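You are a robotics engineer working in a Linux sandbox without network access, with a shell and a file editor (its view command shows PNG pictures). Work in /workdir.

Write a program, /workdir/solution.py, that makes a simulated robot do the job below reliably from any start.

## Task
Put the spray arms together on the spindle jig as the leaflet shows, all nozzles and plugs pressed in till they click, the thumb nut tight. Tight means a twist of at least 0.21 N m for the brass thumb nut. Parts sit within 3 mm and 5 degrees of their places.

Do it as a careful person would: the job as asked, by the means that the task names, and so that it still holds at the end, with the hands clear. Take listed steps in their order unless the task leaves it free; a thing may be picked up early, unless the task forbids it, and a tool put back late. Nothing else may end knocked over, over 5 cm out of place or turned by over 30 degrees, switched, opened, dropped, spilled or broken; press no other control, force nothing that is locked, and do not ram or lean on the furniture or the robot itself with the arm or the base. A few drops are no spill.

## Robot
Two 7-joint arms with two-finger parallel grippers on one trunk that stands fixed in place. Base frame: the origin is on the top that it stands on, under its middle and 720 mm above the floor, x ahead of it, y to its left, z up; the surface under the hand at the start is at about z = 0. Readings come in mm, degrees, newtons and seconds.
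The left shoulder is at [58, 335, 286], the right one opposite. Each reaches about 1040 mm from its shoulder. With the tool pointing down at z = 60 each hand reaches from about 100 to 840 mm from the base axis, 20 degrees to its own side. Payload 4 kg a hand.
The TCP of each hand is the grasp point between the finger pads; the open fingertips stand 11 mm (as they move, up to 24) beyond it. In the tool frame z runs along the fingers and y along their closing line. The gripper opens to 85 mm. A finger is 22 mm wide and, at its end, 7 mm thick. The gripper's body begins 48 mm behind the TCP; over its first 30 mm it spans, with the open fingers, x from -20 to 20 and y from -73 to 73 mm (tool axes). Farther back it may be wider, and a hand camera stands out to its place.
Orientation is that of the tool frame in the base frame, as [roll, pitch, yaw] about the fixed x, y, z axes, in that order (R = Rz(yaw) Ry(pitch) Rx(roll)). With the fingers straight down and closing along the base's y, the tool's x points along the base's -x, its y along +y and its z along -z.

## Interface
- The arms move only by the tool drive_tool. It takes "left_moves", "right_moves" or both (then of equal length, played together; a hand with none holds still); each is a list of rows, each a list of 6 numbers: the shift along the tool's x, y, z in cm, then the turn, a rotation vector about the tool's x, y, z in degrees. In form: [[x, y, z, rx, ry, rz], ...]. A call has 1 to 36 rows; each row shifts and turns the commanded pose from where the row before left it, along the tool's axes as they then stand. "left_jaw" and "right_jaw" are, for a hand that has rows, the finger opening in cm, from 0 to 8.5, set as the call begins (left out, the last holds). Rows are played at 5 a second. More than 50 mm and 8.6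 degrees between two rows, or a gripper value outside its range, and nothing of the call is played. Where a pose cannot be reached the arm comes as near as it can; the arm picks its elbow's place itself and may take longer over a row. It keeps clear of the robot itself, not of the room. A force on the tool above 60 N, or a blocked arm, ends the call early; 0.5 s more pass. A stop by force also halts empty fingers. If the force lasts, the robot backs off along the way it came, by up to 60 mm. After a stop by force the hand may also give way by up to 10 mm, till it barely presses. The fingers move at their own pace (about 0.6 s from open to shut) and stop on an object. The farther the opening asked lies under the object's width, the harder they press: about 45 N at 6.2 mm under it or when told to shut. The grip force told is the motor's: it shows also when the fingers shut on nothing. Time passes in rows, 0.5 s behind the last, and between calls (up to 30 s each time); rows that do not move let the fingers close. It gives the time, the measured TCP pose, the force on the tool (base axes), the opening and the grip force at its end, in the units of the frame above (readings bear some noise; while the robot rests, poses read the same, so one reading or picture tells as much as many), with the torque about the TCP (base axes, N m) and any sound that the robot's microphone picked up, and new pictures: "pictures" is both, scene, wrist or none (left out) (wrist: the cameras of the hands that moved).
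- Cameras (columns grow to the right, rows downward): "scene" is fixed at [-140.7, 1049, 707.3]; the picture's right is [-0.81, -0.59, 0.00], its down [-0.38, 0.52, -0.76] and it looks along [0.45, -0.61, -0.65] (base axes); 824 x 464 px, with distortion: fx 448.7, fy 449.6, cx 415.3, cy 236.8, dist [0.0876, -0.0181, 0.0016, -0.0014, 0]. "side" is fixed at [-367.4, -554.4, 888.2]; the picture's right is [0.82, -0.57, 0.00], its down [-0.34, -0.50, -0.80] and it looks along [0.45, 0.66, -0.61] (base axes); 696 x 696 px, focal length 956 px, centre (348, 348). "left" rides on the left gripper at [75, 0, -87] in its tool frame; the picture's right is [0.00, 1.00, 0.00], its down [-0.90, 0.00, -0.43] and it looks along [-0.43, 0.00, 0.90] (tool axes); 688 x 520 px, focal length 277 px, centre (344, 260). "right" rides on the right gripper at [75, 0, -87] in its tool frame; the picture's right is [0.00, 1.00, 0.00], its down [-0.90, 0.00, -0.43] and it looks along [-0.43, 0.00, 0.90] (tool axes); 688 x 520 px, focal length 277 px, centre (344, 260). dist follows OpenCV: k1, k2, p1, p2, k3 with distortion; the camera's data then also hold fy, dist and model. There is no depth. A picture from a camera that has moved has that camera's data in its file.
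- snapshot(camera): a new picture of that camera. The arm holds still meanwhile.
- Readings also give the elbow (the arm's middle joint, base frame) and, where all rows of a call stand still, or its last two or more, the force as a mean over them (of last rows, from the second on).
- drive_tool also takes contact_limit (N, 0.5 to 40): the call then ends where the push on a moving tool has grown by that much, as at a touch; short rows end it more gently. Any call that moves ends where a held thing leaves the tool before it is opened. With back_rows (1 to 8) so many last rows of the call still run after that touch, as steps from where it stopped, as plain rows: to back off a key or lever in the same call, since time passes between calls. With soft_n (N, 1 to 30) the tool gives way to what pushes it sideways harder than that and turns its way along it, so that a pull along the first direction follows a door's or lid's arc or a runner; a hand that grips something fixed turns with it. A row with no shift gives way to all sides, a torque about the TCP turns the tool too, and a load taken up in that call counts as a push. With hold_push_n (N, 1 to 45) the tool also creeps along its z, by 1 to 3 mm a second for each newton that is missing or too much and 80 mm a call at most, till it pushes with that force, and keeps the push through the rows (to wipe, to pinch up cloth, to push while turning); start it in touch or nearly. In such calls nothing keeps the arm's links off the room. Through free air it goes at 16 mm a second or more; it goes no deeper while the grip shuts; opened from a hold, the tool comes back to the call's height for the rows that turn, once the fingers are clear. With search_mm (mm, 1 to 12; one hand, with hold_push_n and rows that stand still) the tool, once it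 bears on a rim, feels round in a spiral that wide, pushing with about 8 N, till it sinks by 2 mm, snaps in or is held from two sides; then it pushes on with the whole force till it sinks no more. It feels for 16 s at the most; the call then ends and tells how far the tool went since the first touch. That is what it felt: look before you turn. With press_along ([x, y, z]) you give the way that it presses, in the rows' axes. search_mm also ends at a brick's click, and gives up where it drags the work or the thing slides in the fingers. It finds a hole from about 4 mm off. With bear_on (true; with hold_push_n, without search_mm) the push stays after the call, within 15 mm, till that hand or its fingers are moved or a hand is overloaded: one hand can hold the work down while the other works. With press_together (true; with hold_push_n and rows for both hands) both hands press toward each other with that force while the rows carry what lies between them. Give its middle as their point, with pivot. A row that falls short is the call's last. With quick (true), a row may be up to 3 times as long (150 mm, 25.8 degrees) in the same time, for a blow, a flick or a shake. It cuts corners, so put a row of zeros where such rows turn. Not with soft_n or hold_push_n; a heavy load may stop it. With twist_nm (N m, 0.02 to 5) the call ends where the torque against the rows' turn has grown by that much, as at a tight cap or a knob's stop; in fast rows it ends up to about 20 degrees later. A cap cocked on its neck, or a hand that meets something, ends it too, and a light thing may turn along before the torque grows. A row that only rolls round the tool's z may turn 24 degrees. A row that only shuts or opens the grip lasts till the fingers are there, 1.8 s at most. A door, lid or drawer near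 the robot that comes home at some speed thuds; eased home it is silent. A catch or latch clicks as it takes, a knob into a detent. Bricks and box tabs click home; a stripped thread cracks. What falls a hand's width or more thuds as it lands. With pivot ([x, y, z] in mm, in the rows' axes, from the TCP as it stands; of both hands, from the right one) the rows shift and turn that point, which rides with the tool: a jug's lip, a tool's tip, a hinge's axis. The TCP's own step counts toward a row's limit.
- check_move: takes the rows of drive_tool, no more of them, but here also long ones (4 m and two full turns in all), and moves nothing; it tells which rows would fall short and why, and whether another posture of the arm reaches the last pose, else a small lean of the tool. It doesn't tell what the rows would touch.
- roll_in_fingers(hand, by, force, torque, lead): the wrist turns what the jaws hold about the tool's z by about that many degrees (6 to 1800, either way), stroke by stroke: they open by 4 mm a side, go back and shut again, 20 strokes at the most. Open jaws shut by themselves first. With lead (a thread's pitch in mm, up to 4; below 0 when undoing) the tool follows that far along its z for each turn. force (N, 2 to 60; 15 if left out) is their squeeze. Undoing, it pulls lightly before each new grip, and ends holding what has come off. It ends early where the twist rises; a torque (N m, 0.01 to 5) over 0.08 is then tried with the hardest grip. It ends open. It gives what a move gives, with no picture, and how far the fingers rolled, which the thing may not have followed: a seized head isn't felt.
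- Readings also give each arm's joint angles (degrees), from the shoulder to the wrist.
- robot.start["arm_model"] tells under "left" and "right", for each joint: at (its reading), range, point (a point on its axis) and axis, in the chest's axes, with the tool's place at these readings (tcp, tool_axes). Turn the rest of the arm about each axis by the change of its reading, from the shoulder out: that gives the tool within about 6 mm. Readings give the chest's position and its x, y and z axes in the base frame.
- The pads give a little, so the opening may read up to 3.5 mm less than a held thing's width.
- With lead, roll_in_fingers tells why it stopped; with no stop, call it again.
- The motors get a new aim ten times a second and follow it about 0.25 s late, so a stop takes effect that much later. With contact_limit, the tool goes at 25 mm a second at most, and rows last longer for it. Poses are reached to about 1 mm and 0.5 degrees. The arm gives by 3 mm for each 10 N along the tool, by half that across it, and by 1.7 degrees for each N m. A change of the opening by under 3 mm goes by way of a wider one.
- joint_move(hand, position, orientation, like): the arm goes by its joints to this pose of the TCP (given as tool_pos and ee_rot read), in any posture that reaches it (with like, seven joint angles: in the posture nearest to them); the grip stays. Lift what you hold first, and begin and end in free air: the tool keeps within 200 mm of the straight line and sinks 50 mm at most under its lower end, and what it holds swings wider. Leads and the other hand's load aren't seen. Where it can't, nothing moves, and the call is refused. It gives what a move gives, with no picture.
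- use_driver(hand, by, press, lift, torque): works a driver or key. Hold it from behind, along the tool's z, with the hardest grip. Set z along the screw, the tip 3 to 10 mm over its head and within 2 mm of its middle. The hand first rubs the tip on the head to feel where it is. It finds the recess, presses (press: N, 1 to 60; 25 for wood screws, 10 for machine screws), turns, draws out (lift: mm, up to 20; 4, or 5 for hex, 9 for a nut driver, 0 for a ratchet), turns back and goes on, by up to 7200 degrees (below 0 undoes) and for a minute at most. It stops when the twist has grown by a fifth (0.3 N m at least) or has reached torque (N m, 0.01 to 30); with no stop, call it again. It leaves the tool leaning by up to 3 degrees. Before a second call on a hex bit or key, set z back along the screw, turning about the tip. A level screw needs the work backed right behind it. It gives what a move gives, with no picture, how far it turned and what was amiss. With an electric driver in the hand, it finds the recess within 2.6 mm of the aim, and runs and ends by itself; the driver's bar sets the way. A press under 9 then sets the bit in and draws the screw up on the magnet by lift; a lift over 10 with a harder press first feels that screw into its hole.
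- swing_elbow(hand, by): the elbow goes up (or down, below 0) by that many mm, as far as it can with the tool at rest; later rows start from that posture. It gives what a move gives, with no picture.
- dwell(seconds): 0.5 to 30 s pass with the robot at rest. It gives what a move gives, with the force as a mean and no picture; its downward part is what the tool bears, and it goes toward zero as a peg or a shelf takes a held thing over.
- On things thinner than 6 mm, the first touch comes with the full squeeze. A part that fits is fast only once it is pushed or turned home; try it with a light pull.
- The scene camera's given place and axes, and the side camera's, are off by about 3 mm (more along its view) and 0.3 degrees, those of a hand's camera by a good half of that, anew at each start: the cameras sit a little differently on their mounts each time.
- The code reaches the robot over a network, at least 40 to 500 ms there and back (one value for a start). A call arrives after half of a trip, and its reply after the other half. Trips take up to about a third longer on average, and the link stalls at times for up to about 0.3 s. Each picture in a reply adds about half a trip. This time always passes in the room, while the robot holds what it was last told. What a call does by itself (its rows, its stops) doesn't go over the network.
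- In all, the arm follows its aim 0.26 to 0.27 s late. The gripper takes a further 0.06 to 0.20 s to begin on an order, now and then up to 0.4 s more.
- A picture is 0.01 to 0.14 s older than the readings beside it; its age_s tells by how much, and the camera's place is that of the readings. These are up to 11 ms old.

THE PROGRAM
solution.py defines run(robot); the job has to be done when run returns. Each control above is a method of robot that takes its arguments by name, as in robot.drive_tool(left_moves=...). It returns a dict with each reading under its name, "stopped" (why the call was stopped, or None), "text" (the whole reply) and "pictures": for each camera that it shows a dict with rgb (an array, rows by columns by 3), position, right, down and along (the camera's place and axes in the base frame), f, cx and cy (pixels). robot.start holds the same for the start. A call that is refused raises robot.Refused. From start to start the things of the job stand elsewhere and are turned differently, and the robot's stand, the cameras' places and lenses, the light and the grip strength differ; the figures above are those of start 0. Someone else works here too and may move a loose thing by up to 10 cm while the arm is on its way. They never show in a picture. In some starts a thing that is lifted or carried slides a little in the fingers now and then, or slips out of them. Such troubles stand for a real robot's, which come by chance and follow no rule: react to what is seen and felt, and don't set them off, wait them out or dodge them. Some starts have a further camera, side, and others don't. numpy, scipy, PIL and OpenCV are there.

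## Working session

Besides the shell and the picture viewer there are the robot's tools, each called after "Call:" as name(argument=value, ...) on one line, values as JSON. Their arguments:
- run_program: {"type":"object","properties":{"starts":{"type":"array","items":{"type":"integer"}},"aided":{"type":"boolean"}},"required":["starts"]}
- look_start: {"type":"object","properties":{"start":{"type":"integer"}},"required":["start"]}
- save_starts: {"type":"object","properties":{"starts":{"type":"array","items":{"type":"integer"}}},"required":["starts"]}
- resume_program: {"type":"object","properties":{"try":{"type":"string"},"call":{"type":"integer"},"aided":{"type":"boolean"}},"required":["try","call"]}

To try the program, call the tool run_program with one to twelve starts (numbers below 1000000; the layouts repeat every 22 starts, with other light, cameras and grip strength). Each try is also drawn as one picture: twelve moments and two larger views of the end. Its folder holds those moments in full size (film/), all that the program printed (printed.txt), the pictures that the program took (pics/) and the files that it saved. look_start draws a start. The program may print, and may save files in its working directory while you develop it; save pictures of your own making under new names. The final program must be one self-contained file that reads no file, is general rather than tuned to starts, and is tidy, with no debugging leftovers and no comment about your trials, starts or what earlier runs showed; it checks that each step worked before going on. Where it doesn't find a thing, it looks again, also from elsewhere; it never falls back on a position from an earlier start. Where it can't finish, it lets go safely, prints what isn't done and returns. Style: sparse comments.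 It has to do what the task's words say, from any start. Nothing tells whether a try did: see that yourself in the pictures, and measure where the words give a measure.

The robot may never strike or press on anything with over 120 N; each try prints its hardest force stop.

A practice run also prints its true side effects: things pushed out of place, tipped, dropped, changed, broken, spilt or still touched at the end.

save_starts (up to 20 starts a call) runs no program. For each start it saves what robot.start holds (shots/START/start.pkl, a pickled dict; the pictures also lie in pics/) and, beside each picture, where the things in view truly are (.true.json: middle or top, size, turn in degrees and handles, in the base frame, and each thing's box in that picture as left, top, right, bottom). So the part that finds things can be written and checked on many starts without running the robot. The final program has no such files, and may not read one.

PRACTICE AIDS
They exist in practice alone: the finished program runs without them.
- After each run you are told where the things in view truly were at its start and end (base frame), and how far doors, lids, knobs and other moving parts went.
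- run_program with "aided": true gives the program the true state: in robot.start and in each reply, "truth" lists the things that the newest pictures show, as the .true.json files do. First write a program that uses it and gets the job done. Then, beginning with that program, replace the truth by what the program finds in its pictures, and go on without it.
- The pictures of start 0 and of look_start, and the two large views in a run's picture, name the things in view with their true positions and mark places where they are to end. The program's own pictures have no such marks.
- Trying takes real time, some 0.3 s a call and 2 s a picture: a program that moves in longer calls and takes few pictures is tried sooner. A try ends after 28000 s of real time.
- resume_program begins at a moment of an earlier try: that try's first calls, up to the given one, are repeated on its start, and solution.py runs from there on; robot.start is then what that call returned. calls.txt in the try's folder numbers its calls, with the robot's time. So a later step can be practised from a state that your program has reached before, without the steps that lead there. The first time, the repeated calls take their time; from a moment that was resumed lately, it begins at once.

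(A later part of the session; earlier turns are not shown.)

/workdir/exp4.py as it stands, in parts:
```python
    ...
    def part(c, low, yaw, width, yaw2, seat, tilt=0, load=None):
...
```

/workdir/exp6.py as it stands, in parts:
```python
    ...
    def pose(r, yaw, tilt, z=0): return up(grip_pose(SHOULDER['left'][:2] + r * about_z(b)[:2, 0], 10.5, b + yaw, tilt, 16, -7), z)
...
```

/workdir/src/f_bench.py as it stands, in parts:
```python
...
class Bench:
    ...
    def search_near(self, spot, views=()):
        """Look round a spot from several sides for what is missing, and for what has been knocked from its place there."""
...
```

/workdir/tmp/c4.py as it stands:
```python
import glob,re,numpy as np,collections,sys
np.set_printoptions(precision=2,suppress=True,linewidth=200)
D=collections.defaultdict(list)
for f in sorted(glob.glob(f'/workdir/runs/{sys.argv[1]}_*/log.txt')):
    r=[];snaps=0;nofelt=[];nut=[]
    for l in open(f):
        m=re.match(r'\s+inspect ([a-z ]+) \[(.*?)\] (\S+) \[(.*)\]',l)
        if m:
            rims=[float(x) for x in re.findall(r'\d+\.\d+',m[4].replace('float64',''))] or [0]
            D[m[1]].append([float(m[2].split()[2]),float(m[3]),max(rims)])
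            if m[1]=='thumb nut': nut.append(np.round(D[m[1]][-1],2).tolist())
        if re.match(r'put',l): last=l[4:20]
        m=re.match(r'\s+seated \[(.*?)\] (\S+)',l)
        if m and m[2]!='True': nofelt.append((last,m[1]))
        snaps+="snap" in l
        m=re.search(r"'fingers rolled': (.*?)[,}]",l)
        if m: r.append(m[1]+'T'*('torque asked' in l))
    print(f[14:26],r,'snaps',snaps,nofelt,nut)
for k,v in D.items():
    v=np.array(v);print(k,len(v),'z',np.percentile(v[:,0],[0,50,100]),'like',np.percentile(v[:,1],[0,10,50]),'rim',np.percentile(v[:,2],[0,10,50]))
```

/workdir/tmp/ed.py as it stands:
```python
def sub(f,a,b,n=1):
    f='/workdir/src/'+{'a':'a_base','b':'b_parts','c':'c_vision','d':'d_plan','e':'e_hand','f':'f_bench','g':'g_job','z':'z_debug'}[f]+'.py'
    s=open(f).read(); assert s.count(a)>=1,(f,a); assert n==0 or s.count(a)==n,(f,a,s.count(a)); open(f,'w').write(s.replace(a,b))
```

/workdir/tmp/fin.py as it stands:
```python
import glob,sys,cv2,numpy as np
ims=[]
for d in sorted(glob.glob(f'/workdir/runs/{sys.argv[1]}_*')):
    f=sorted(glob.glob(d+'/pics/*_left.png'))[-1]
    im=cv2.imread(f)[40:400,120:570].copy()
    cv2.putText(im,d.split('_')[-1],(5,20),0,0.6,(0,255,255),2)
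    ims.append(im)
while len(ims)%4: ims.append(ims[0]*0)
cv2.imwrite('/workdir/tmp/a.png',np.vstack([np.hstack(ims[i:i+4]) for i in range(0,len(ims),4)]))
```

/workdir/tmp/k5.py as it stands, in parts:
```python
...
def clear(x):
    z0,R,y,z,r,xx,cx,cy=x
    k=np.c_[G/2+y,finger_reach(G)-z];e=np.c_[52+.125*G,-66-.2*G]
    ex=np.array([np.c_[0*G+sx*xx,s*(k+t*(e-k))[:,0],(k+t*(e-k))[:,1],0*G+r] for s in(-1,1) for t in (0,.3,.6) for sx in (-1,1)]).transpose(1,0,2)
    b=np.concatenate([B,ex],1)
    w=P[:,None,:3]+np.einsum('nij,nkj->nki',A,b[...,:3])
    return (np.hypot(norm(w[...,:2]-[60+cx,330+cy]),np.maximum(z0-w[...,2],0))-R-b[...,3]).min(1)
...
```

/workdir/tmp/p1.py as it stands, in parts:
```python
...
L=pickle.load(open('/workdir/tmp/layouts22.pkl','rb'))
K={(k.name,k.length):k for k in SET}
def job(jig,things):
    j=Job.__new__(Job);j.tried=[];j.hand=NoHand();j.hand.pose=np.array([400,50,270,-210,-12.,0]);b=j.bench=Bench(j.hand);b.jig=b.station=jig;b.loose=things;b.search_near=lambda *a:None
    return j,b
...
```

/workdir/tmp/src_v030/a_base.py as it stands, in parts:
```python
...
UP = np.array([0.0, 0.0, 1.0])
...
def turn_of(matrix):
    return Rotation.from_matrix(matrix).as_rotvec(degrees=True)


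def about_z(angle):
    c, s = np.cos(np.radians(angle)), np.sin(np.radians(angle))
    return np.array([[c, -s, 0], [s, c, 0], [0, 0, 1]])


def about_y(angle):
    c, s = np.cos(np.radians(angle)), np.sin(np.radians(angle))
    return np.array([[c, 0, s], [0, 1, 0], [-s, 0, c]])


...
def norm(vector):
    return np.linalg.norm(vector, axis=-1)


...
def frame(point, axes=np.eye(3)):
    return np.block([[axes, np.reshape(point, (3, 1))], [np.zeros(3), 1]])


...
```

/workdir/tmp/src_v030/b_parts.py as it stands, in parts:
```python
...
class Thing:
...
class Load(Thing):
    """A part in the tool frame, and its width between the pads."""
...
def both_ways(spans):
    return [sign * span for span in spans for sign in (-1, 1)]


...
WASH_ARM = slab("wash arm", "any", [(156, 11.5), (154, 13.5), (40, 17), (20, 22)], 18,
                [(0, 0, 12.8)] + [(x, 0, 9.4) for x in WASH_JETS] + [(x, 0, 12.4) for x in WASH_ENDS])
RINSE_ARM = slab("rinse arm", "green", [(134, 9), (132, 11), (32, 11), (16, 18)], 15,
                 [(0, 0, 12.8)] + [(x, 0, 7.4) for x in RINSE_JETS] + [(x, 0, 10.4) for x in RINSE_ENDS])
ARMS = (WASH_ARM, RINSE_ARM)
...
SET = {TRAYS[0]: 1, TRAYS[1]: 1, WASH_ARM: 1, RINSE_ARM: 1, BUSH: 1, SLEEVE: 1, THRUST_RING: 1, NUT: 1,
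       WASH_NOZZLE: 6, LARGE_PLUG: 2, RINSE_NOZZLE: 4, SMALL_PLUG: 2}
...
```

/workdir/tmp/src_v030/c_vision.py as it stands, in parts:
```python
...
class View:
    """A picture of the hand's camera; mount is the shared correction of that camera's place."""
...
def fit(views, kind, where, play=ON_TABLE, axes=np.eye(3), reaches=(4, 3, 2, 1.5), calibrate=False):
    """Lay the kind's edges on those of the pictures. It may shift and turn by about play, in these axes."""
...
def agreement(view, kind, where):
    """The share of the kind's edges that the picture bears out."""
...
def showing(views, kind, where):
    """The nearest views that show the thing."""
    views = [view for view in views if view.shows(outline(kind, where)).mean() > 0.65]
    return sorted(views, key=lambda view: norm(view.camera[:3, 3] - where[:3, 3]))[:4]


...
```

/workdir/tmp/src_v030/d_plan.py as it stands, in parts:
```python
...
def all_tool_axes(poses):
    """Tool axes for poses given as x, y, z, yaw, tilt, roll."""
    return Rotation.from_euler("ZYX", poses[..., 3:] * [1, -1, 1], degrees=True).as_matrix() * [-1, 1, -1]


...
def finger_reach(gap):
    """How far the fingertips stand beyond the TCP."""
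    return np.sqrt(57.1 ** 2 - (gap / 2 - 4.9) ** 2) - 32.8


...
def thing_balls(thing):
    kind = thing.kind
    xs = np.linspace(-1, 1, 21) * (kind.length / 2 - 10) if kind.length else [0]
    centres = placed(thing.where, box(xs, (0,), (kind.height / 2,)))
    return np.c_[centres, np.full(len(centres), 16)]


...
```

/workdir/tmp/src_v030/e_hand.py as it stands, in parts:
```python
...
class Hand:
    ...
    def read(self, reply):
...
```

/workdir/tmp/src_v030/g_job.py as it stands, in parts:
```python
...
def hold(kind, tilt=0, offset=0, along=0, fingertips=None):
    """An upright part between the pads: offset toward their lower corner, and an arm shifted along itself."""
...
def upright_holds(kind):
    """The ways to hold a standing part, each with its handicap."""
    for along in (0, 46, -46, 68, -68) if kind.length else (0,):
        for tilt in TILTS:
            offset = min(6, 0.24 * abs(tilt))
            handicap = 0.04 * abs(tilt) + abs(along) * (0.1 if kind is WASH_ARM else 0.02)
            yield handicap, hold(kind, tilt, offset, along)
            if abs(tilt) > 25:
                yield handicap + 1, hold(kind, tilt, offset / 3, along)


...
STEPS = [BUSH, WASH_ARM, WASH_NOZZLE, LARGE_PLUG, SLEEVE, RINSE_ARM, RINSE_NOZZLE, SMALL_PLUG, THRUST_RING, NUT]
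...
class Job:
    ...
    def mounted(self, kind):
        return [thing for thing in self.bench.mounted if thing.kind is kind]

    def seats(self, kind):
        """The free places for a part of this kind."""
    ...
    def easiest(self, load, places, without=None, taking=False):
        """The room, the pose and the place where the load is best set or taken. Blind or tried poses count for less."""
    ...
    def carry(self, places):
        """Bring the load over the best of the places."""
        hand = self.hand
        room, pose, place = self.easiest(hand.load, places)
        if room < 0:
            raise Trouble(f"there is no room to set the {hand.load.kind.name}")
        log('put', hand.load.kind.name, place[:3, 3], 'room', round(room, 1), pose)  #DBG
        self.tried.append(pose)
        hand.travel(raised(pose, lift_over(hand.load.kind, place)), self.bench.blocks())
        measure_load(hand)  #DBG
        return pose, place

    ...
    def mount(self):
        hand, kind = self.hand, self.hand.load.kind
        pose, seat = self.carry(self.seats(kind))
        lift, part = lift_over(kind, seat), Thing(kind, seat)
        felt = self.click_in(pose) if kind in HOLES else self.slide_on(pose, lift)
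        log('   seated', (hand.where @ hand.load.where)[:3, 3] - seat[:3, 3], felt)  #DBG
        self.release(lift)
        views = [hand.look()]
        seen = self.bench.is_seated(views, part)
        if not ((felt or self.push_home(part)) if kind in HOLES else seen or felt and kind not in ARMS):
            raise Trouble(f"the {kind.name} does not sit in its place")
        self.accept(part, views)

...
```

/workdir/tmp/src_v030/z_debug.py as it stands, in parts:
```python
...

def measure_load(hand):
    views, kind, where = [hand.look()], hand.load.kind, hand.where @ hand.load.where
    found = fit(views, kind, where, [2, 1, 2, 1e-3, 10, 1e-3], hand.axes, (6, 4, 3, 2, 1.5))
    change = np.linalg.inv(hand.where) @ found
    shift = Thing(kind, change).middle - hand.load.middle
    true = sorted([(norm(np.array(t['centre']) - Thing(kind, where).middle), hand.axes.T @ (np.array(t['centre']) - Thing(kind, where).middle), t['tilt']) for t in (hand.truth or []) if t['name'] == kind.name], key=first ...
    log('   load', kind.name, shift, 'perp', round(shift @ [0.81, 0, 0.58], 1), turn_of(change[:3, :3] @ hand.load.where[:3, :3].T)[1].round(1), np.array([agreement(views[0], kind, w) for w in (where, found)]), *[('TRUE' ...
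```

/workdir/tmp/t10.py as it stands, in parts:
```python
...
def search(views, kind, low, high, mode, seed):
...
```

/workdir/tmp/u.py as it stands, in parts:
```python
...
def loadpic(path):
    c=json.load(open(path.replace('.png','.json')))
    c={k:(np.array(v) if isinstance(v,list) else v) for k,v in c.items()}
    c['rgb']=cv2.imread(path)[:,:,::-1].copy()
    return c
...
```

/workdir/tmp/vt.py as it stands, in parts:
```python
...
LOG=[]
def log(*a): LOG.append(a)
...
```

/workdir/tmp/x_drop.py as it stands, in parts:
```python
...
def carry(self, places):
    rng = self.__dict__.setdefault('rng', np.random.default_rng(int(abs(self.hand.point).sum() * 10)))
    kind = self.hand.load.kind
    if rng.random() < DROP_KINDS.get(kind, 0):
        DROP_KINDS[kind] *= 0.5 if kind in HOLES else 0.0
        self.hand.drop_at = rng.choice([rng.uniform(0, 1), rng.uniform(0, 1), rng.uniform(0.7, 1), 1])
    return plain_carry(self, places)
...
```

```bash
cd /workdir/tmp; cat > e4.py <<'E'
from ed import sub
sub('f','''self.loose, self.mounted, self.parked, self.hints = [], [], [], []''','''self.loose, self.mounted, self.parked, self.hints, self.cleared = [], [], [], [], []''')
sub('f','''        for thing in self.loose:
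            near = norm(thing.middle - target.middle) < 90 and showing(views, thing.kind, thing.where)
            if thing is target if thing.kind.length else near:
''','''        for thing in self.loose:
            near = norm(thing.middle - target.middle) < 90 and showing(views, thing.kind, thing.where)
            if thing not in self.cleared and (thing is target if thing.kind.length else near):
''')
sub('f','''            self.search_near(gone[0].middle, views)
''','''            self.search_near(gone[0].middle, views)
            self.cleared += [thing for thing in self.loose for lost in gone
                             if thing.stance == lost.stance and norm(thing.middle - lost.middle) < 2.5]
''')
sub('f','''        """Measure a part from close by, and see that it and its neighbours are where they were."""
''','''        """Measure a part from close by, and see that it and its neighbours are where they were.

        One that a search then finds unmoved is cleared: it only shows badly from here.
        """
''')
sub('g','''bench, kind, self.tried = self.bench, part.kind, []
''','''bench, kind = self.bench, part.kind
        self.tried, bench.cleared = [], []
''')
sub('e','''    def look(self):
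        log('  look')  #DBG
''','''    def load_has_shifted(self):
        """Measure anew how a long load lies between the pads, in which it may slide or swing."""
        views, load, pads = [self.look()], self.load, UP * (finger_reach(self.gap) - 5)
        swung = [self.where @ frame(pads, about_y(angle)) @ frame(-pads) @ load.where for angle in (0, *both_ways((8, 16, 24)))]
        fits = [fit(views, load.kind, where, [2, 1, 2, 1e-3, 10, 1e-3], self.axes, (6, 4, 3, 2, 1.5)) for where in swung]
        score, where = max(((agreement(views[0], load.kind, where), where) for where in fits), key=first)
        seen = replace(load, where=np.linalg.inv(self.where) @ where)
        shifted = score > 0.5 and norm(thing_balls(seen) - thing_balls(load)).max() > 4
        log('   in hand', round(score, 2), seen.middle - load.middle, turn_of(seen.where[:3, :3] @ load.where[:3, :3].T)[1].round(1), norm(thing_balls(seen) - thing_balls(load)).max().round(1), shifted)  #DBG
        self.load = seen if shifted else load
        return shifted

    def look(self):
        log('  look')  #DBG
''')
E
python e4.py; cat > l1.py <<'E'
from vt import *
import re
V=lambda s:np.array(list(map(float,s.split())))
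for f in sorted(glob.glob('/workdir/runs/029_*')+glob.glob('/workdir/runs/030_*')):
    pics=sorted(glob.glob(f+'/pics/*_left.png'))[1:];n=0;out=[]
    for l in open(f+'/log.txt'):
        if l.startswith('jig ') and 'again' not in l:
            v=[float(x) for x in re.findall(r'-?\d+\.?\d*(?:e-?\d+)?',l)];yaw=v[2];mount=np.array(v[3:9])
        if l.strip()=='look': n+=1
        if (m:=re.match(r'put (\w+ arm) \[(.*?)\] room \S+ \[(.*?)\]',l)): put=m
        if (m:=re.search(r'-> \[(.*?)\].* gap (\S+)',l)): pose,gap=V(m[1]),float(m[2])
        if re.match(r'   load \w+ arm',l):
            kind=WASH_ARM if 'wash' in l else RINSE_ARM;p=V(put[3])
            place=frame(V(put[2]),about_z(p[3]))
            h=Hand.__new__(Hand);h.point=pose[:3];h.axes=all_tool_axes(pose);h.gap=gap
            h.load=Load(kind,np.linalg.inv(frame(p[:3],all_tool_axes(p)))@place,gap)
            h.look=lambda:View(loadpic(pics[n-1]),gap,mount)
            LOG.clear();h.load_has_shifted();a=LOG[-1]
            out.append(f'{kind.name[0]} {a[1]} {a[3]} {a[4]} {"SHIFT "+str(a[2]) if a[5] else ""}')
    print(f[-2:],' | '.join(out))
E
python l1.py
```

```text
44 w 0.87 -0.1 1.1  | r 0.74 -0.2 1.0 
45 w 0.81 0.3 1.0  | r 0.78 0.0 1.0 
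46 w 0.74 0.3 1.7  | r 0.81 -0.7 2.4 
47 w 0.69 0.6 1.9  | r 0.82 -0.8 2.1 
48 w 0.8 0.2 1.2  | r 0.8 0.2 1.7 
49 w 0.79 0.2 1.3  | r 0.9 -0.3 1.3 
50 w 0.77 -0.3 1.0  | r 0.69 -2.4 7.8 SHIFT [1.07 0.72 2.58]
51 w 0.65 0.1 0.6  | r 0.73 -0.4 1.2 
52 w 0.78 0.0 0.3  | r 0.67 0.5 1.2 
53 w 0.77 -0.1 0.9  | r 0.83 -0.1 1.8 
54 w 0.74 0.1 1.3  | r 0.72 0.2 1.3 
55 w 0.81 0.2 0.9  | r 0.8 -0.1 1.3 
56 w 0.67 -0.2 1.0  | r 0.6 0.6 2.6 
57 w 0.82 0.1 1.1  | r 0.78 0.1 0.4 
58 w 0.76 0.3 1.3  | r 0.86 0.0 0.6 
59 w 0.85 0.3 1.4  | r 0.87 0.3 1.3 
60 w 0.69 -0.2 0.9  | r 0.73 -0.0 1.2 
61 w 0.71 -0.1 1.1  | r 0.87 0.3 1.1 
62 w 0.75 -0.0 0.4  | r 0.55 -0.4 1.7 
63 w 0.87 0.1 0.8  | r 0.81 -12.4 39.4 SHIFT [-1.72 -0.06 12.52] | r 0.41 -7.9 21.6  | r 0.78 -0.2 0.9 
64 w 0.75 -0.1 0.9  | r 0.71 0.0 0.7 
65 w 0.83 -0.0 0.5  | r 0.83 -0.1 0.8 
66 w 0.86 -0.1 0.8  | r 0.88 -0.0 1.1 
70 w 0.79 -0.3 2.1  | r 0.74 -0.3 1.4 
```

```bash
cd /workdir/tmp; cat > l2.py <<'E'
from p1 import *
for s in sorted(L):
    jig,ts=L[s];j,b=job(jig,[Thing(K[n,l],w) for n,l,w in ts])
    for k in STEPS[:STEPS.index(RINSE_ARM)]:
        for _ in range(SET[k]): b.mounted.append(Thing(k,j.seats(k)[0]))
        b.loose=[x for x in b.loose if x.kind is not k]
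    t=[x for x in b.loose if x.kind is RINSE_ARM][0]
    o=[]
    for along in (0,12,-12,25,-25,38,-38):
        r=[min(j.easiest(l,[t.where],t,True)[0],j.easiest(l,j.seats(RINSE_ARM))[0]) for l in [hold(RINSE_ARM,tilt,min(6,.24*abs(tilt)),along) for tilt in (0,10,-10,20,-20)]]
        o.append(round(max(r),1))
    print(s,*o,end=' | ')
E
python l2.py
```

```text
0 7.0 7.0 7.0 7.0 7.0 7.0 7.0 | 1 7.0 7.0 7.0 7.0 7.0 7.0 7.0 | 2 4.6 4.7 7.0 7.0 7.0 7.0 7.0 | 3 -2.4 -2.4 7.0 7.0 7.0 7.0 7.0 | 4 -0.4 0.6 3.0 3.5 7.0 7.0 7.0 | 5 -7.3 -4.9 -2.4 0.8 7.0 7.0 7.0 | 6 3.7 3.7 7.0 7.0 7.0 7.0 7.0 | 7 4.5 4.6 7.0 7.0 7.0 7.0 7.0 | 8 7.0 7.0 7.0 7.0 7.0 7.0 7.0 | 9 7.0 7.0 7.0 7.0 7.0 7.0 7.0 | 10 3.1 3.4 7.0 7.0 7.0 7.0 7.0 | 11 7.0 7.0 7.0 7.0 7.0 7.0 7.0 | 12 -0.5 4.9 4.9 7.0 2.1 7.0 -0.4 | 13 -5.7 -1.2 3.2 4.9 7.0 7.0 7.0 | 14 7.0 7.0 7.0 7.0 7.0 7.0 7.0 | 15 7.0 7.0 7.0 7.0 7.0 7.0 7.0 | 16 1.5 1.3 4.4 5.2 7.0 7.0 7.0 | 17 7.0 7.0 7.0 7.0 7.0 7.0 7.0 | 18 -6.4 -6.3 -5.6 -2.2 3.9 7.0 7.0 | 19 3.6 3.7 7.0 7.0 7.0 7.0 7.0 | 20 -7.2 -6.3 -6.0 -3.9 0.7 6.2 7.0 | 21 7.0 7.0 7.0 7.0 7.0 7.0 7.0 | 
```

```bash
cd /workdir/tmp; cat > e5.py <<'E'
from ed import sub
sub('g','''handicap = 0.04 * abs(tilt) + abs(along) * (0.1 if kind is WASH_ARM else 0.02)''','''handicap = 0.04 * abs(tilt) + 0.09 * abs(along)''')
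sub('g','''        pose, seat = self.carry(self.seats(kind))
''','''        pose, seat = self.carry(self.seats(kind))
        if kind in ARMS and hand.load_has_shifted():
            self.tried.pop()
            pose, seat = self.carry(self.seats(kind))
''')
sub('g','''        measure_load(hand)  #DBG
''','')
s=open('/workdir/src/z_debug.py').read();open('/workdir/src/z_debug.py','w').write(s[:s.index('def measure_load')])
E
python e5.py; (python p1.py 0 > p1_0.txt &) ; python p1.py 1; sleep 5; cat p1_0.txt
sed -e 's/^DROP_KINDS = .*/DROP_KINDS = {WASH_ARM: 1.0}\nSTEPS = STEPS[:2]\nJob.tighten = lambda self: None/' x_drop.py > x_drop2.py; head -5 x_drop2.py; cd ..; ./build.sh tmp/x_drop2.py; rm -rf tmp/src_v031; cp -r src tmp/src_v031
```

```text
1 7 
3 5 
5 6 
7 14 washnoz[107. 382.] t40 r6.5 RELAY
9 15 
11 7 
13 7 
15 7 
17 6 
19 6 
21 14 
0 8 
2 6 
4 8 
6 7 
8 11 
10 7 
12 8 
14 6 
16 8 smallen[139. 355.] t46 r3.1 RELAY
18 10 
20 8 rinseno[23. 82.] t46 r3.4

DROP_KINDS = {WASH_ARM: 1.0}
STEPS = STEPS[:2]
Job.tighten = lambda self: None
plain_follow, plain_carry, plain_look = Hand.follow, Job.carry, Hand.look
1731 solution.py
```

Call:
run_program(starts=[16,17,7,8,1,4,21,5,2,10,14,19], aided=true)

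```text
start 16: the program ran to its end; ended at 200 s after 101 calls; force stops 0; side effects: none; picture: runs/031_start16/film.png
truly, at the start (base frame, mm): wash arm middle [350.0, 592.0, 9.0], turned -2.0 degrees; rinse arm middle [353.0, 155.0, 8.0], turned 5.0 degrees; bearing bush middle [448.0, 732.0, 6.0], turned 135.0 degrees; spacer sleeve middle [438.0, 661.0, 14.0], turned 103.0 degrees; thrust ring middle [477.0, 81.0, 5.0], turned 87.0 degrees; wash nozzle middle [482.0, 680.0, 12.0], turned 12.0 degrees; wash nozzle middle [499.0, 812.0, 12.0], turned -110.0 degrees; wash nozzle middle [402.0, 826.0, 12.0], turned -92.0 degrees; large end plug middle [117.0, 748.0, 12.0], turned -133.0 degrees; wash nozzle middle [567.0, 697.0, 12.0], turned 48.0 degrees; wash nozzle middle [351.0, 835.0, 12.0], turned 98.0 degrees; wash nozzle middle [87.0, 510.0, 12.0], turned -11.0 degrees; large end plug middle [153.0, 624.0, 12.0], turned -140.0 degrees; rinse nozzle middle [171.0, 303.0, 12.0], turned -120.0 degrees; small end plug middle [160.0, 13.0, 12.0], turned -4.0 degrees; small end plug middle [139.0, 355.0, 12.0], turned 179.0 degrees
truly, at the end (base frame, mm): wash arm middle [345.0, 371.0, 41.0], turned -90.0 degrees; rinse arm middle [353.0, 155.0, 8.0], turned 5.0 degrees; bearing bush middle [346.0, 370.0, 26.0], turned 133.0 degrees; spacer sleeve middle [438.0, 661.0, 14.0], turned 103.0 degrees; thrust ring middle [477.0, 81.0, 5.0], turned 87.0 degrees; wash nozzle middle [482.0, 680.0, 12.0], turned 12.0 degrees; wash nozzle middle [499.0, 812.0, 12.0], turned -110.0 degrees; wash nozzle middle [402.0, 826.0, 12.0], turned -92.0 degrees; large end plug middle [117.0, 748.0, 12.0], turned -133.0 degrees; wash nozzle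 middle [567.0, 697.0, 12.0], turned 48.0 degrees; wash nozzle middle [351.0, 835.0, 12.0], turned 98.0 degrees; wash nozzle middle [87.0, 510.0, 12.0], turned -11.0 degrees; large end plug middle [153.0, 624.0, 12.0], turned -140.0 degrees; rinse nozzle middle [171.0, 303.0, 12.0], turned -120.0 degrees; small end plug middle [160.0, 13.0, 12.0], turned -4.0 degrees; small end plug middle [139.0, 355.0, 12.0], turned 179.0 degrees
the wash arm slipped out of the fingers
Not done: tighten the thumb nut.

start 17: the program ran to its end; ended at 214 s after 103 calls; force stops 0; side effects: none; picture: runs/031_start17/film.png
truly, at the start (base frame, mm): wash arm middle [350.0, 592.0, 9.0], turned -2.0 degrees; rinse arm middle [348.0, 140.0, 8.0], turned -4.0 degrees; bearing bush middle [455.0, 725.0, 6.0], turned -134.0 degrees; spacer sleeve middle [150.0, 562.0, 14.0], turned -79.0 degrees; thrust ring middle [450.0, 21.0, 5.0], turned 112.0 degrees; wash nozzle middle [350.0, 825.0, 12.0], turned 89.0 degrees; wash nozzle middle [87.0, 576.0, 12.0], turned -106.0 degrees; wash nozzle middle [475.0, 788.0, 12.0], turned -167.0 degrees; large end plug middle [83.0, 755.0, 12.0], turned -45.0 degrees; wash nozzle middle [583.0, 672.0, 12.0], turned 84.0 degrees; wash nozzle middle [301.0, 786.0, 12.0], turned 37.0 degrees; wash nozzle middle [234.0, 802.0, 12.0], turned -41.0 degrees; large end plug middle [176.0, 456.0, 12.0], turned 91.0 degrees; rinse nozzle middle [134.0, 154.0, 12.0], turned 166.0 degrees; small end plug middle [173.0, 314.0, 12.0], turned 143.0 degrees; small end plug middle [92.0, 35.0, 12.0], turned 69.0 degrees
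truly, at the end (base frame, mm): wash arm middle [345.0, 369.0, 41.0], turned 90.0 degrees; rinse arm middle [348.0, 140.0, 8.0], turned -4.0 degrees; bearing bush middle [346.0, 370.0, 26.0], turned 120.0 degrees; spacer sleeve middle [150.0, 562.0, 14.0], turned -79.0 degrees; thrust ring middle [450.0, 21.0, 5.0], turned 112.0 degrees; wash nozzle middle [350.0, 825.0, 12.0], turned 89.0 degrees; wash nozzle middle [87.0, 576.0, 12.0], turned -106.0 degrees; wash nozzle middle [475.0, 788.0, 12.0], turned -167.0 degrees; large end plug middle [83.0, 755.0, 12.0], turned -45.0 degrees; wash nozzle middle [583.0, 672.0, 12.0], turned 84.0 degrees; wash nozzle middle [301.0, 786.0, 12.0], turned 37.0 degrees; wash nozzle middle [234.0, 802.0, 12.0], turned -41.0 degrees; large end plug middle [176.0, 456.0, 12.0], turned 91.0 degrees; rinse nozzle middle [134.0, 154.0, 12.0], turned 166.0 degrees; small end plug middle [173.0, 314.0, 12.0], turned 143.0 degrees; small end plug middle [92.0, 35.0, 12.0], turned 69.0 degrees
the wash arm slipped out of the fingers
Not done: tighten the thumb nut.

start 7: the program ran to its end; ended at 169 s after 72 calls; force stops 0; side effects: none; picture: runs/031_start7/film.png
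truly, at the start (base frame, mm): wash arm middle [207.0, 506.0, 9.0], turned 177.0 degrees; rinse arm middle [331.0, 56.0, 8.0], turned 1.0 degrees; bearing bush middle [609.0, 632.0, 6.0], turned -177.0 degrees; spacer sleeve middle [470.0, 580.0, 14.0], turned -170.0 degrees; thrust ring middle [443.0, -19.0, 5.0], turned -77.0 degrees; wash nozzle middle [212.0, 717.0, 12.0], turned -142.0 degrees; wash nozzle middle [165.0, 587.0, 12.0], turned 55.0 degrees; wash nozzle middle [106.0, 383.0, 12.0], turned 3.0 degrees; large end plug middle [534.0, 572.0, 12.0], turned 69.0 degrees; wash nozzle middle [170.0, 270.0, 12.0], turned 49.0 degrees; wash nozzle middle [499.0, 642.0, 12.0], turned -66.0 degrees; wash nozzle middle [341.0, 705.0, 12.0], turned 153.0 degrees; large end plug middle [663.0, 510.0, 12.0], turned -74.0 degrees; rinse nozzle middle [137.0, 163.0, 12.0], turned -8.0 degrees; small end plug middle [53.0, -129.0, 12.0], turned 147.0 degrees; small end plug middle [135.0, 43.0, 12.0], turned -94.0 degrees
truly, at the end (base frame, mm): wash arm middle [345.0, 270.0, 41.0], turned 90.0 degrees; rinse arm middle [331.0, 56.0, 8.0], turned 1.0 degrees; bearing bush middle [346.0, 270.0, 26.0], turned 85.0 degrees; spacer sleeve middle [470.0, 580.0, 14.0], turned -170.0 degrees; thrust ring middle [443.0, -19.0, 5.0], turned -77.0 degrees; wash nozzle middle [212.0, 717.0, 12.0], turned -142.0 degrees; wash nozzle middle [165.0, 587.0, 12.0], turned 55.0 degrees; wash nozzle middle [106.0, 383.0, 12.0], turned 3.0 degrees; large end plug middle [534.0, 572.0, 12.0], turned 69.0 degrees; wash nozzle middle [170.0, 270.0, 12.0], turned 49.0 degrees; wash nozzle middle [499.0, 642.0, 12.0], turned -66.0 degrees; wash nozzle middle [341.0, 705.0, 12.0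], turned 153.0 degrees; large end plug middle [663.0, 510.0, 12.0], turned -74.0 degrees; rinse nozzle middle [137.0, 163.0, 12.0], turned -8.0 degrees; small end plug middle [53.0, -129.0, 12.0], turned 147.0 degrees; small end plug middle [135.0, 43.0, 12.0], turned -94.0 degrees
the wash arm slipped out of the fingers
Not done: tighten the thumb nut.

start 8: the program ran to its end; ended at 210 s after 94 calls; force stops 0; side effects: none; picture: runs/031_start8/film.png
truly, at the start (base frame, mm): wash arm middle [295.0, 532.0, 9.0], turned 2.0 degrees; rinse arm middle [289.0, 96.0, 8.0], turned 6.0 degrees; bearing bush middle [408.0, 634.0, 6.0], turned 39.0 degrees; spacer sleeve middle [242.0, 749.0, 14.0], turned -45.0 degrees; thrust ring middle [54.0, 115.0, 5.0], turned -155.0 degrees; wash nozzle middle [127.0, 618.0, 12.0], turned -85.0 degrees; wash nozzle middle [452.0, 733.0, 12.0], turned 80.0 degrees; wash nozzle middle [506.0, 601.0, 12.0], turned 1.0 degrees; large end plug middle [36.0, 616.0, 12.0], turned -146.0 degrees; wash nozzle middle [329.0, 753.0, 12.0], turned 170.0 degrees; wash nozzle middle [129.0, 715.0, 12.0], turned -170.0 degrees; wash nozzle middle [372.0, 765.0, 12.0], turned 26.0 degrees; large end plug middle [193.0, 748.0, 12.0], turned -16.0 degrees; rinse nozzle middle [444.0, -9.0, 12.0], turned -102.0 degrees; small end plug middle [395.0, -29.0, 12.0], turned -27.0 degrees; small end plug middle [7.0, 225.0, 12.0], turned 167.0 degrees
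truly, at the end (base frame, mm): wash arm middle [295.0, 320.0, 41.0], turned 90.0 degrees; rinse arm middle [289.0, 96.0, 8.0], turned 6.0 degrees; bearing bush middle [295.0, 321.0, 26.0], turned 59.0 degrees; spacer sleeve middle [242.0, 749.0, 14.0], turned -45.0 degrees; thrust ring middle [54.0, 115.0, 5.0], turned -155.0 degrees; wash nozzle middle [127.0, 618.0, 12.0], turned -85.0 degrees; wash nozzle middle [452.0, 733.0, 12.0], turned 80.0 degrees; wash nozzle middle [506.0, 601.0, 12.0], turned 1.0 degrees; large end plug middle [36.0, 616.0, 12.0], turned -146.0 degrees; wash nozzle middle [329.0, 753.0, 12.0], turned 170.0 degrees; wash nozzle middle [129.0, 715.0, 12.0], turned -170.0 degrees; wash nozzle middle [372.0, 765.0, 12.0], turned 26.0 degrees; large end plug middle [193.0, 748.0, 12.0], turned -16.0 degrees; rinse nozzle middle [444.0, -9.0, 12.0], turned -102.0 degrees; small end plug middle [395.0, -29.0, 12.0], turned -27.0 degrees; small end plug middle [7.0, 225.0, 12.0], turned 167.0 degrees
the wash arm slipped out of the fingers
Not done: tighten the thumb nut.

start 1: the program ran to its end; ended at 460 s after 208 calls; force stops 0; side effects: none; picture: runs/031_start1/film.png
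truly, at the start (base frame, mm): wash arm middle [334.0, 494.0, 9.0], turned -5.0 degrees; rinse arm middle [321.0, 45.0, 8.0], turned 11.0 degrees; bearing bush middle [471.0, 629.0, 6.0], turned 165.0 degrees; spacer sleeve middle [453.0, 570.0, 14.0], turned -18.0 degrees; thrust ring middle [171.0, -35.0, 5.0], turned -89.0 degrees; wash nozzle middle [263.0, 699.0, 12.0], turned -146.0 degrees; wash nozzle middle [179.0, 721.0, 12.0], turned -153.0 degrees; wash nozzle middle [496.0, 563.0, 12.0], turned -54.0 degrees; large end plug middle [144.0, 263.0, 12.0], turned -104.0 degrees; wash nozzle middle [399.0, 709.0, 12.0], turned 175.0 degrees; wash nozzle middle [178.0, 413.0, 12.0], turned -125.0 degrees; wash nozzle middle [185.0, 612.0, 12.0], turned 164.0 degrees; large end plug middle [326.0, 686.0, 12.0], turned 55.0 degrees; rinse nozzle middle [580.0, -111.0, 12.0], turned -39.0 degrees; small end plug middle [136.0, 182.0, 12.0], turned -16.0 degrees; small end plug middle [94.0, -26.0, 12.0], turned 166.0 degrees
truly, at the end (base frame, mm): wash arm middle [319.0, 268.0, 41.0], turned 90.0 degrees; rinse arm middle [321.0, 45.0, 8.0], turned 11.0 degrees; bearing bush middle [319.0, 269.0, 26.0], turned 48.0 degrees; spacer sleeve middle [453.0, 570.0, 14.0], turned -18.0 degrees; thrust ring middle [171.0, -35.0, 5.0], turned -89.0 degrees; wash nozzle middle [263.0, 699.0, 12.0], turned -146.0 degrees; wash nozzle middle [179.0, 721.0, 12.0], turned -153.0 degrees; wash nozzle middle [496.0, 563.0, 12.0], turned -54.0 degrees; large end plug middle [144.0, 263.0, 12.0], turned -104.0 degrees; wash nozzle middle [399.0, 709.0, 12.0], turned 175.0 degrees; wash nozzle middle [178.0, 413.0, 12.0], turned -125.0 degrees; wash nozzle middle [185.0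, 612.0, 12.0], turned 164.0 degrees; large end plug middle [326.0, 686.0, 12.0], turned 55.0 degrees; rinse nozzle middle [580.0, -111.0, 12.0], turned -39.0 degrees; small end plug middle [136.0, 182.0, 12.0], turned -16.0 degrees; small end plug middle [94.0, -26.0, 12.0], turned 166.0 degrees
the wash arm slipped out of the fingers
the wash arm was not where it had been seen
the wash arm was not where it had been seen
the wash arm slipped out of the fingers
the wash arm does not go down the spindle
the wash arm was not where it had been seen
the wash arm slipped out of the fingers
Not done: tighten the thumb nut.

start 4: the program ran to its end; ended at 351 s after 154 calls; force stops 0; side effects: arm jig was pushed out of place; picture: runs/031_start4/film.png
truly, at the start (base frame, mm): wash arm middle [364.0, 497.0, 9.0], turned 2.0 degrees; rinse arm middle [342.0, 56.0, 8.0], turned -2.0 degrees; bearing bush middle [435.0, 574.0, 6.0], turned -75.0 degrees; spacer sleeve middle [308.0, 687.0, 14.0], turned -162.0 degrees; thrust ring middle [134.0, 14.0, 5.0], turned 34.0 degrees; wash nozzle middle [46.0, 589.0, 12.0], turned -94.0 degrees; wash nozzle middle [519.0, 552.0, 12.0], turned 102.0 degrees; wash nozzle middle [81.0, 445.0, 12.0], turned -40.0 degrees; large end plug middle [125.0, 710.0, 12.0], turned -130.0 degrees; wash nozzle middle [174.0, 377.0, 12.0], turned -112.0 degrees; wash nozzle middle [429.0, 693.0, 12.0], turned -3.0 degrees; wash nozzle middle [505.0, 601.0, 12.0], turned -60.0 degrees; large end plug middle [576.0, 537.0, 12.0], turned -142.0 degrees; rinse nozzle middle [184.0, 75.0, 12.0], turned 79.0 degrees; small end plug middle [79.0, -54.0, 12.0], turned 27.0 degrees; small end plug middle [398.0, 4.0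, 12.0], turned -165.0 degrees
truly, at the end (base frame, mm): wash arm middle [286.0, 233.0, 41.0], turned 60.0 degrees; rinse arm middle [342.0, 56.0, 8.0], turned -2.0 degrees; bearing bush middle [286.0, 234.0, 26.0], turned -97.0 degrees; spacer sleeve middle [308.0, 687.0, 14.0], turned -162.0 degrees; thrust ring middle [134.0, 14.0, 5.0], turned 34.0 degrees; wash nozzle middle [46.0, 589.0, 12.0], turned -94.0 degrees; wash nozzle middle [519.0, 552.0, 12.0], turned 102.0 degrees; wash nozzle middle [81.0, 445.0, 12.0], turned -40.0 degrees; large end plug middle [125.0, 710.0, 12.0], turned -130.0 degrees; wash nozzle middle [174.0, 377.0, 12.0], turned -112.0 degrees; wash nozzle middle [429.0, 693.0, 12.0], turned -3.0 degrees; wash nozzle middle [505.0, 601.0, 12.0], turned -60.0 degrees; large end plug middle [669.0, 594.0, 11.0], turned -56.0 degrees; rinse nozzle middle [184.0, 75.0, 12.0], turned 79.0 degrees; small end plug middle [79.0, -54.0, 12.0], turned 27.0 degrees; small end plug middle [398.0, 4.0, 12.0], turned -165.0 degrees
the wash arm slipped out of the fingers
the wash arm was not where it had been seen
the wash arm does not go down the spindle
the wash arm was not where it had been seen
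Not done: tighten the thumb nut.

start 21: the program ran to its end; ended at 191 s after 92 calls; force stops 0; side effects: none; picture: runs/031_start21/film.png
truly, at the start (base frame, mm): wash arm middle [288.0, 542.0, 9.0], turned -1.0 degrees; rinse arm middle [275.0, 85.0, 8.0], turned -2.0 degrees; bearing bush middle [384.0, 644.0, 6.0], turned 65.0 degrees; spacer sleeve middle [467.0, 771.0, 14.0], turned 104.0 degrees; thrust ring middle [492.0, 63.0, 5.0], turned -70.0 degrees; wash nozzle middle [-18.0, 427.0, 12.0], turned 110.0 degrees; wash nozzle middle [98.0, 581.0, 12.0], turned 100.0 degrees; wash nozzle middle [279.0, 761.0, 12.0], turned 70.0 degrees; large end plug middle [389.0, 749.0, 12.0], turned -28.0 degrees; wash nozzle middle [247.0, 706.0, 16.0], turned 0.0 degrees; wash nozzle middle [101.0, 510.0, 12.0], turned -106.0 degrees; wash nozzle middle [603.0, 698.0, 12.0], turned -164.0 degrees; large end plug middle [531.0, 646.0, 12.0], turned 25.0 degrees; rinse nozzle middle [131.0, 228.0, 12.0], turned -69.0 degrees; small end plug middle [78.0, 247.0, 12.0], turned -29.0 degrees; small end plug middle [-26.0, 138.0, 12.0], turned 142.0 degrees
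truly, at the end (base frame, mm): wash arm middle [295.0, 321.0, 41.0], turned 90.0 degrees; rinse arm middle [275.0, 85.0, 8.0], turned -2.0 degrees; bearing bush middle [295.0, 320.0, 26.0], turned -18.0 degrees; spacer sleeve middle [467.0, 771.0, 14.0], turned 104.0 degrees; thrust ring middle [492.0, 63.0, 5.0], turned -70.0 degrees; wash nozzle middle [-18.0, 427.0, 12.0], turned 110.0 degrees; wash nozzle middle [98.0, 581.0, 12.0], turned 100.0 degrees; wash nozzle middle [279.0, 761.0, 12.0], turned 70.0 degrees; large end plug middle [389.0, 749.0, 12.0], turned -28.0 degrees; wash nozzle middle [247.0, 706.0, 16.0], turned 0.0 degrees; wash nozzle middle [101.0, 510.0, 12.0], turned -106.0 degrees; wash nozzle middle [603.0, 698.0, 12.0], turned -164.0 degrees; large end plug middle [531.0, 646.0, 12.0], turned 25.0 degrees; rinse nozzle middle [131.0, 228.0, 12.0], turned -69.0 degrees; small end plug middle [78.0, 247.0, 12.0], turned -29.0 degrees; small end plug middle [-26.0, 138.0, 12.0], turned 142.0 degrees
the wash arm slipped out of the fingers
Not done: tighten the thumb nut.

start 5: the program ran to its end; ended at 180 s after 73 calls; force stops 0; side effects: none; picture: runs/031_start5/film.png
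truly, at the start (base frame, mm): wash arm middle [345.0, 512.0, 9.0], turned 1.0 degrees; rinse arm middle [353.0, 73.0, 8.0], turned -2.0 degrees; bearing bush middle [574.0, 627.0, 6.0], turned 165.0 degrees; spacer sleeve middle [510.0, 713.0, 14.0], turned -49.0 degrees; thrust ring middle [108.0, -78.0, 5.0], turned -138.0 degrees; wash nozzle middle [285.0, 717.0, 12.0], turned -78.0 degrees; wash nozzle middle [143.0, 459.0, 12.0], turned 67.0 degrees; wash nozzle middle [55.0, 459.0, 12.0], turned -14.0 degrees; large end plug middle [121.0, 628.0, 12.0], turned -155.0 degrees; wash nozzle middle [332.0, 704.0, 12.0], turned -68.0 degrees; wash nozzle middle [112.0, 579.0, 12.0], turned 14.0 degrees; wash nozzle middle [126.0, 674.0, 12.0], turned -31.0 degrees; large end plug middle [495.0, 589.0, 12.0], turned -40.0 degrees; rinse nozzle middle [560.0, -93.0, 12.0], turned -95.0 degrees; small end plug middle [275.0, 11.0, 12.0], turned 35.0 degrees; small end plug middle [404.0, -42.0, 12.0], turned 86.0 degrees
truly, at the end (base frame, mm): wash arm middle [345.0, 269.0, 41.0], turned -90.0 degrees; rinse arm middle [353.0, 73.0, 8.0], turned -2.0 degrees; bearing bush middle [345.0, 270.0, 26.0], turned 66.0 degrees; spacer sleeve middle [510.0, 713.0, 14.0], turned -49.0 degrees; thrust ring middle [108.0, -78.0, 5.0], turned -138.0 degrees; wash nozzle middle [285.0, 717.0, 12.0], turned -78.0 degrees; wash nozzle middle [143.0, 459.0, 12.0], turned 67.0 degrees; wash nozzle middle [55.0, 459.0, 12.0], turned -14.0 degrees; large end plug middle [121.0, 628.0, 12.0], turned -155.0 degrees; wash nozzle middle [332.0, 704.0, 12.0], turned -68.0 degrees; wash nozzle middle [112.0, 579.0, 12.0], turned 14.0 degrees; wash nozzle middle [126.0, 674.0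, 12.0], turned -31.0 degrees; large end plug middle [495.0, 589.0, 12.0], turned -40.0 degrees; rinse nozzle middle [560.0, -93.0, 12.0], turned -95.0 degrees; small end plug middle [275.0, 11.0, 12.0], turned 35.0 degrees; small end plug middle [404.0, -42.0, 12.0], turned 86.0 degrees
the wash arm slipped out of the fingers
Not done: tighten the thumb nut.

start 2: the program ran to its end; ended at 218 s after 103 calls; force stops 0; side effects: none; picture: runs/031_start2/film.png
truly, at the start (base frame, mm): wash arm middle [336.0, 594.0, 9.0], turned -2.0 degrees; rinse arm middle [354.0, 153.0, 8.0], turned -2.0 degrees; bearing bush middle [449.0, 806.0, 6.0], turned -134.0 degrees; spacer sleeve middle [519.0, 676.0, 14.0], turned -19.0 degrees; thrust ring middle [640.0, 29.0, 5.0], turned 114.0 degrees; wash nozzle middle [427.0, 657.0, 12.0], turned 172.0 degrees; wash nozzle middle [146.0, 381.0, 12.0], turned -61.0 degrees; wash nozzle middle [607.0, 711.0, 12.0], turned -72.0 degrees; large end plug middle [438.0, 716.0, 12.0], turned -109.0 degrees; wash nozzle middle [155.0, 437.0, 12.0], turned -65.0 degrees; wash nozzle middle [158.0, 475.0, 12.0], turned 159.0 degrees; wash nozzle middle [152.0, 608.0, 12.0], turned -162.0 degrees; large end plug middle [119.0, 768.0, 12.0], turned 4.0 degrees; rinse nozzle middle [142.0, 279.0, 12.0], turned 170.0 degrees; small end plug middle [88.0, 98.0, 12.0], turned -57.0 degrees; small end plug middle [589.0, 80.0, 12.0], turned 131.0 degrees
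truly, at the end (base frame, mm): wash arm middle [344.0, 371.0, 41.0], turned 90.0 degrees; rinse arm middle [354.0, 153.0, 8.0], turned -2.0 degrees; bearing bush middle [345.0, 370.0, 26.0], turned -155.0 degrees; spacer sleeve middle [519.0, 676.0, 14.0], turned -19.0 degrees; thrust ring middle [640.0, 29.0, 5.0], turned 114.0 degrees; wash nozzle middle [427.0, 657.0, 12.0], turned 172.0 degrees; wash nozzle middle [146.0, 381.0, 12.0], turned -61.0 degrees; wash nozzle middle [607.0, 711.0, 12.0], turned -72.0 degrees; large end plug middle [438.0, 716.0, 12.0], turned -109.0 degrees; wash nozzle middle [155.0, 437.0, 12.0], turned -65.0 degrees; wash nozzle middle [158.0, 475.0, 12.0], turned 159.0 degrees; wash nozzle middle [152.0, 608.0, 12.0], turned -162.0 degrees; large end plug middle [119.0, 768.0, 12.0], turned 4.0 degrees; rinse nozzle middle [142.0, 279.0, 12.0], turned 170.0 degrees; small end plug middle [88.0, 98.0, 12.0], turned -57.0 degrees; small end plug middle [589.0, 80.0, 12.0], turned 131.0 degrees
the wash arm slipped out of the fingers
Not done: tighten the thumb nut.

start 10: the program ran to its end; ended at 233 s after 104 calls; force stops 0; side effects: none; picture: runs/031_start10/film.png
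truly, at the start (base frame, mm): wash arm middle [350.0, 592.0, 9.0], turned 1.0 degrees; rinse arm middle [350.0, 152.0, 8.0], turned 2.0 degrees; bearing bush middle [616.0, 728.0, 6.0], turned 103.0 degrees; spacer sleeve middle [77.0, 676.0, 14.0], turned 27.0 degrees; thrust ring middle [615.0, 68.0, 5.0], turned 9.0 degrees; wash nozzle middle [465.0, 681.0, 12.0], turned -1.0 degrees; wash nozzle middle [152.0, 487.0, 12.0], turned 150.0 degrees; wash nozzle middle [178.0, 821.0, 12.0], turned -152.0 degrees; large end plug middle [51.0, 600.0, 12.0], turned 123.0 degrees; wash nozzle middle [546.0, 649.0, 12.0], turned 133.0 degrees; wash nozzle middle [532.0, 824.0, 12.0], turned -143.0 degrees; wash nozzle middle [104.0, 566.0, 12.0], turned 16.0 degrees; large end plug middle [377.0, 784.0, 12.0], turned -120.0 degrees; rinse nozzle middle [263.0, 107.0, 12.0], turned -177.0 degrees; small end plug middle [126.0, 76.0, 12.0], turned 159.0 degrees; small end plug middle [171.0, 138.0, 12.0], turned -74.0 degrees
truly, at the end (base frame, mm): wash arm middle [345.0, 371.0, 41.0], turned -90.0 degrees; rinse arm middle [350.0, 152.0, 8.0], turned 2.0 degrees; bearing bush middle [344.0, 370.0, 26.0], turned 13.0 degrees; spacer sleeve middle [77.0, 676.0, 14.0], turned 27.0 degrees; thrust ring middle [615.0, 68.0, 5.0], turned 9.0 degrees; wash nozzle middle [465.0, 681.0, 12.0], turned -1.0 degrees; wash nozzle middle [152.0, 487.0, 12.0], turned 150.0 degrees; wash nozzle middle [178.0, 821.0, 12.0], turned -152.0 degrees; large end plug middle [51.0, 600.0, 12.0], turned 123.0 degrees; wash nozzle middle [546.0, 649.0, 12.0], turned 133.0 degrees; wash nozzle middle [532.0, 824.0, 12.0], turned -143.0 degrees; wash nozzle middle [104.0, 566.0, 12.0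], turned 16.0 degrees; large end plug middle [377.0, 784.0, 12.0], turned -120.0 degrees; rinse nozzle middle [263.0, 107.0, 12.0], turned -177.0 degrees; small end plug middle [126.0, 76.0, 12.0], turned 159.0 degrees; small end plug middle [171.0, 138.0, 12.0], turned -74.0 degrees
the wash arm slipped out of the fingers
Not done: tighten the thumb nut.

start 14: the program ran to its end; ended at 208 s after 104 calls; force stops 0; side effects: none; picture: runs/031_start14/film.png
truly, at the start (base frame, mm): wash arm middle [329.0, 596.0, 9.0], turned -1.0 degrees; rinse arm middle [327.0, 141.0, 8.0], turned -7.0 degrees; bearing bush middle [157.0, 791.0, 6.0], turned -93.0 degrees; spacer sleeve middle [473.0, 816.0, 14.0], turned -179.0 degrees; thrust ring middle [395.0, -28.0, 5.0], turned -90.0 degrees; wash nozzle middle [158.0, 372.0, 12.0], turned 86.0 degrees; wash nozzle middle [579.0, 708.0, 12.0], turned -124.0 degrees; wash nozzle middle [631.0, 699.0, 12.0], turned -68.0 degrees; large end plug middle [468.0, 697.0, 12.0], turned 0.0 degrees; wash nozzle middle [142.0, 471.0, 12.0], turned 87.0 degrees; wash nozzle middle [180.0, 543.0, 12.0], turned 17.0 degrees; wash nozzle middle [177.0, 690.0, 12.0], turned 86.0 degrees; large end plug middle [75.0, 707.0, 12.0], turned 63.0 degrees; rinse nozzle middle [182.0, 304.0, 12.0], turned -120.0 degrees; small end plug middle [177.0, 210.0, 12.0], turned -53.0 degrees; small end plug middle [577.0, 50.0, 12.0], turned 28.0 degrees
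truly, at the end (base frame, mm): wash arm middle [345.0, 370.0, 41.0], turned 90.0 degrees; rinse arm middle [327.0, 141.0, 8.0], turned -7.0 degrees; bearing bush middle [345.0, 371.0, 26.0], turned -111.0 degrees; spacer sleeve middle [473.0, 816.0, 14.0], turned -179.0 degrees; thrust ring middle [395.0, -28.0, 5.0], turned -90.0 degrees; wash nozzle middle [158.0, 372.0, 12.0], turned 86.0 degrees; wash nozzle middle [579.0, 708.0, 12.0], turned -124.0 degrees; wash nozzle middle [631.0, 699.0, 12.0], turned -68.0 degrees; large end plug middle [468.0, 697.0, 12.0], turned 0.0 degrees; wash nozzle middle [142.0, 471.0, 12.0], turned 87.0 degrees; wash nozzle middle [180.0, 543.0, 12.0], turned 17.0 degrees; wash nozzle middle [177.0, 690.0, 12.0], turned 86.0 degrees; large end plug middle [75.0, 707.0, 12.0], turned 63.0 degrees; rinse nozzle middle [182.0, 304.0, 12.0], turned -120.0 degrees; small end plug middle [177.0, 210.0, 12.0], turned -53.0 degrees; small end plug middle [577.0, 50.0, 12.0], turned 28.0 degrees
the wash arm slipped out of the fingers
Not done: tighten the thumb nut.

start 19: the program ran to its end; ended at 177 s after 86 calls; force stops 0; side effects: none; picture: runs/031_start19/film.png
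truly, at the start (base frame, mm): wash arm middle [258.0, 561.0, 9.0], turned -1.0 degrees; rinse arm middle [350.0, 102.0, 8.0], turned 2.0 degrees; bearing bush middle [654.0, 710.0, 6.0], turned 69.0 degrees; spacer sleeve middle [472.0, 764.0, 14.0], turned 80.0 degrees; thrust ring middle [75.0, 74.0, 5.0], turned -108.0 degrees; wash nozzle middle [181.0, 717.0, 12.0], turned 16.0 degrees; wash nozzle middle [428.0, 765.0, 12.0], turned 109.0 degrees; wash nozzle middle [155.0, 644.0, 12.0], turned -142.0 degrees; large end plug middle [541.0, 651.0, 12.0], turned 107.0 degrees; wash nozzle middle [481.0, 683.0, 12.0], turned 83.0 degrees; wash nozzle middle [230.0, 766.0, 12.0], turned 64.0 degrees; wash nozzle middle [608.0, 571.0, 12.0], turned -15.0 degrees; large end plug middle [486.0, 581.0, 12.0], turned -157.0 degrees; rinse nozzle middle [108.0, 250.0, 12.0], turned 75.0 degrees; small end plug middle [468.0, -23.0, 12.0], turned 1.0 degrees; small end plug middle [76.0, 180.0, 12.0], turned 40.0 degrees
truly, at the end (base frame, mm): wash arm middle [345.0, 320.0, 41.0], turned 90.0 degrees; rinse arm middle [350.0, 102.0, 8.0], turned 2.0 degrees; bearing bush middle [345.0, 321.0, 26.0], turned -28.0 degrees; spacer sleeve middle [472.0, 764.0, 14.0], turned 80.0 degrees; thrust ring middle [75.0, 74.0, 5.0], turned -108.0 degrees; wash nozzle middle [181.0, 717.0, 12.0], turned 16.0 degrees; wash nozzle middle [428.0, 765.0, 12.0], turned 109.0 degrees; wash nozzle middle [155.0, 644.0, 12.0], turned -142.0 degrees; large end plug middle [541.0, 651.0, 12.0], turned 107.0 degrees; wash nozzle middle [481.0, 683.0, 12.0], turned 83.0 degrees; wash nozzle middle [230.0, 766.0, 12.0], turned 64.0 degrees; wash nozzle middle [608.0, 571.0, 12.0],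 turned -15.0 degrees; large end plug middle [486.0, 581.0, 12.0], turned -157.0 degrees; rinse nozzle middle [108.0, 250.0, 12.0], turned 75.0 degrees; small end plug middle [468.0, -23.0, 12.0], turned 1.0 degrees; small end plug middle [76.0, 180.0, 12.0], turned 40.0 degrees
the wash arm slipped out of the fingers
Not done: tighten the thumb nut.
```

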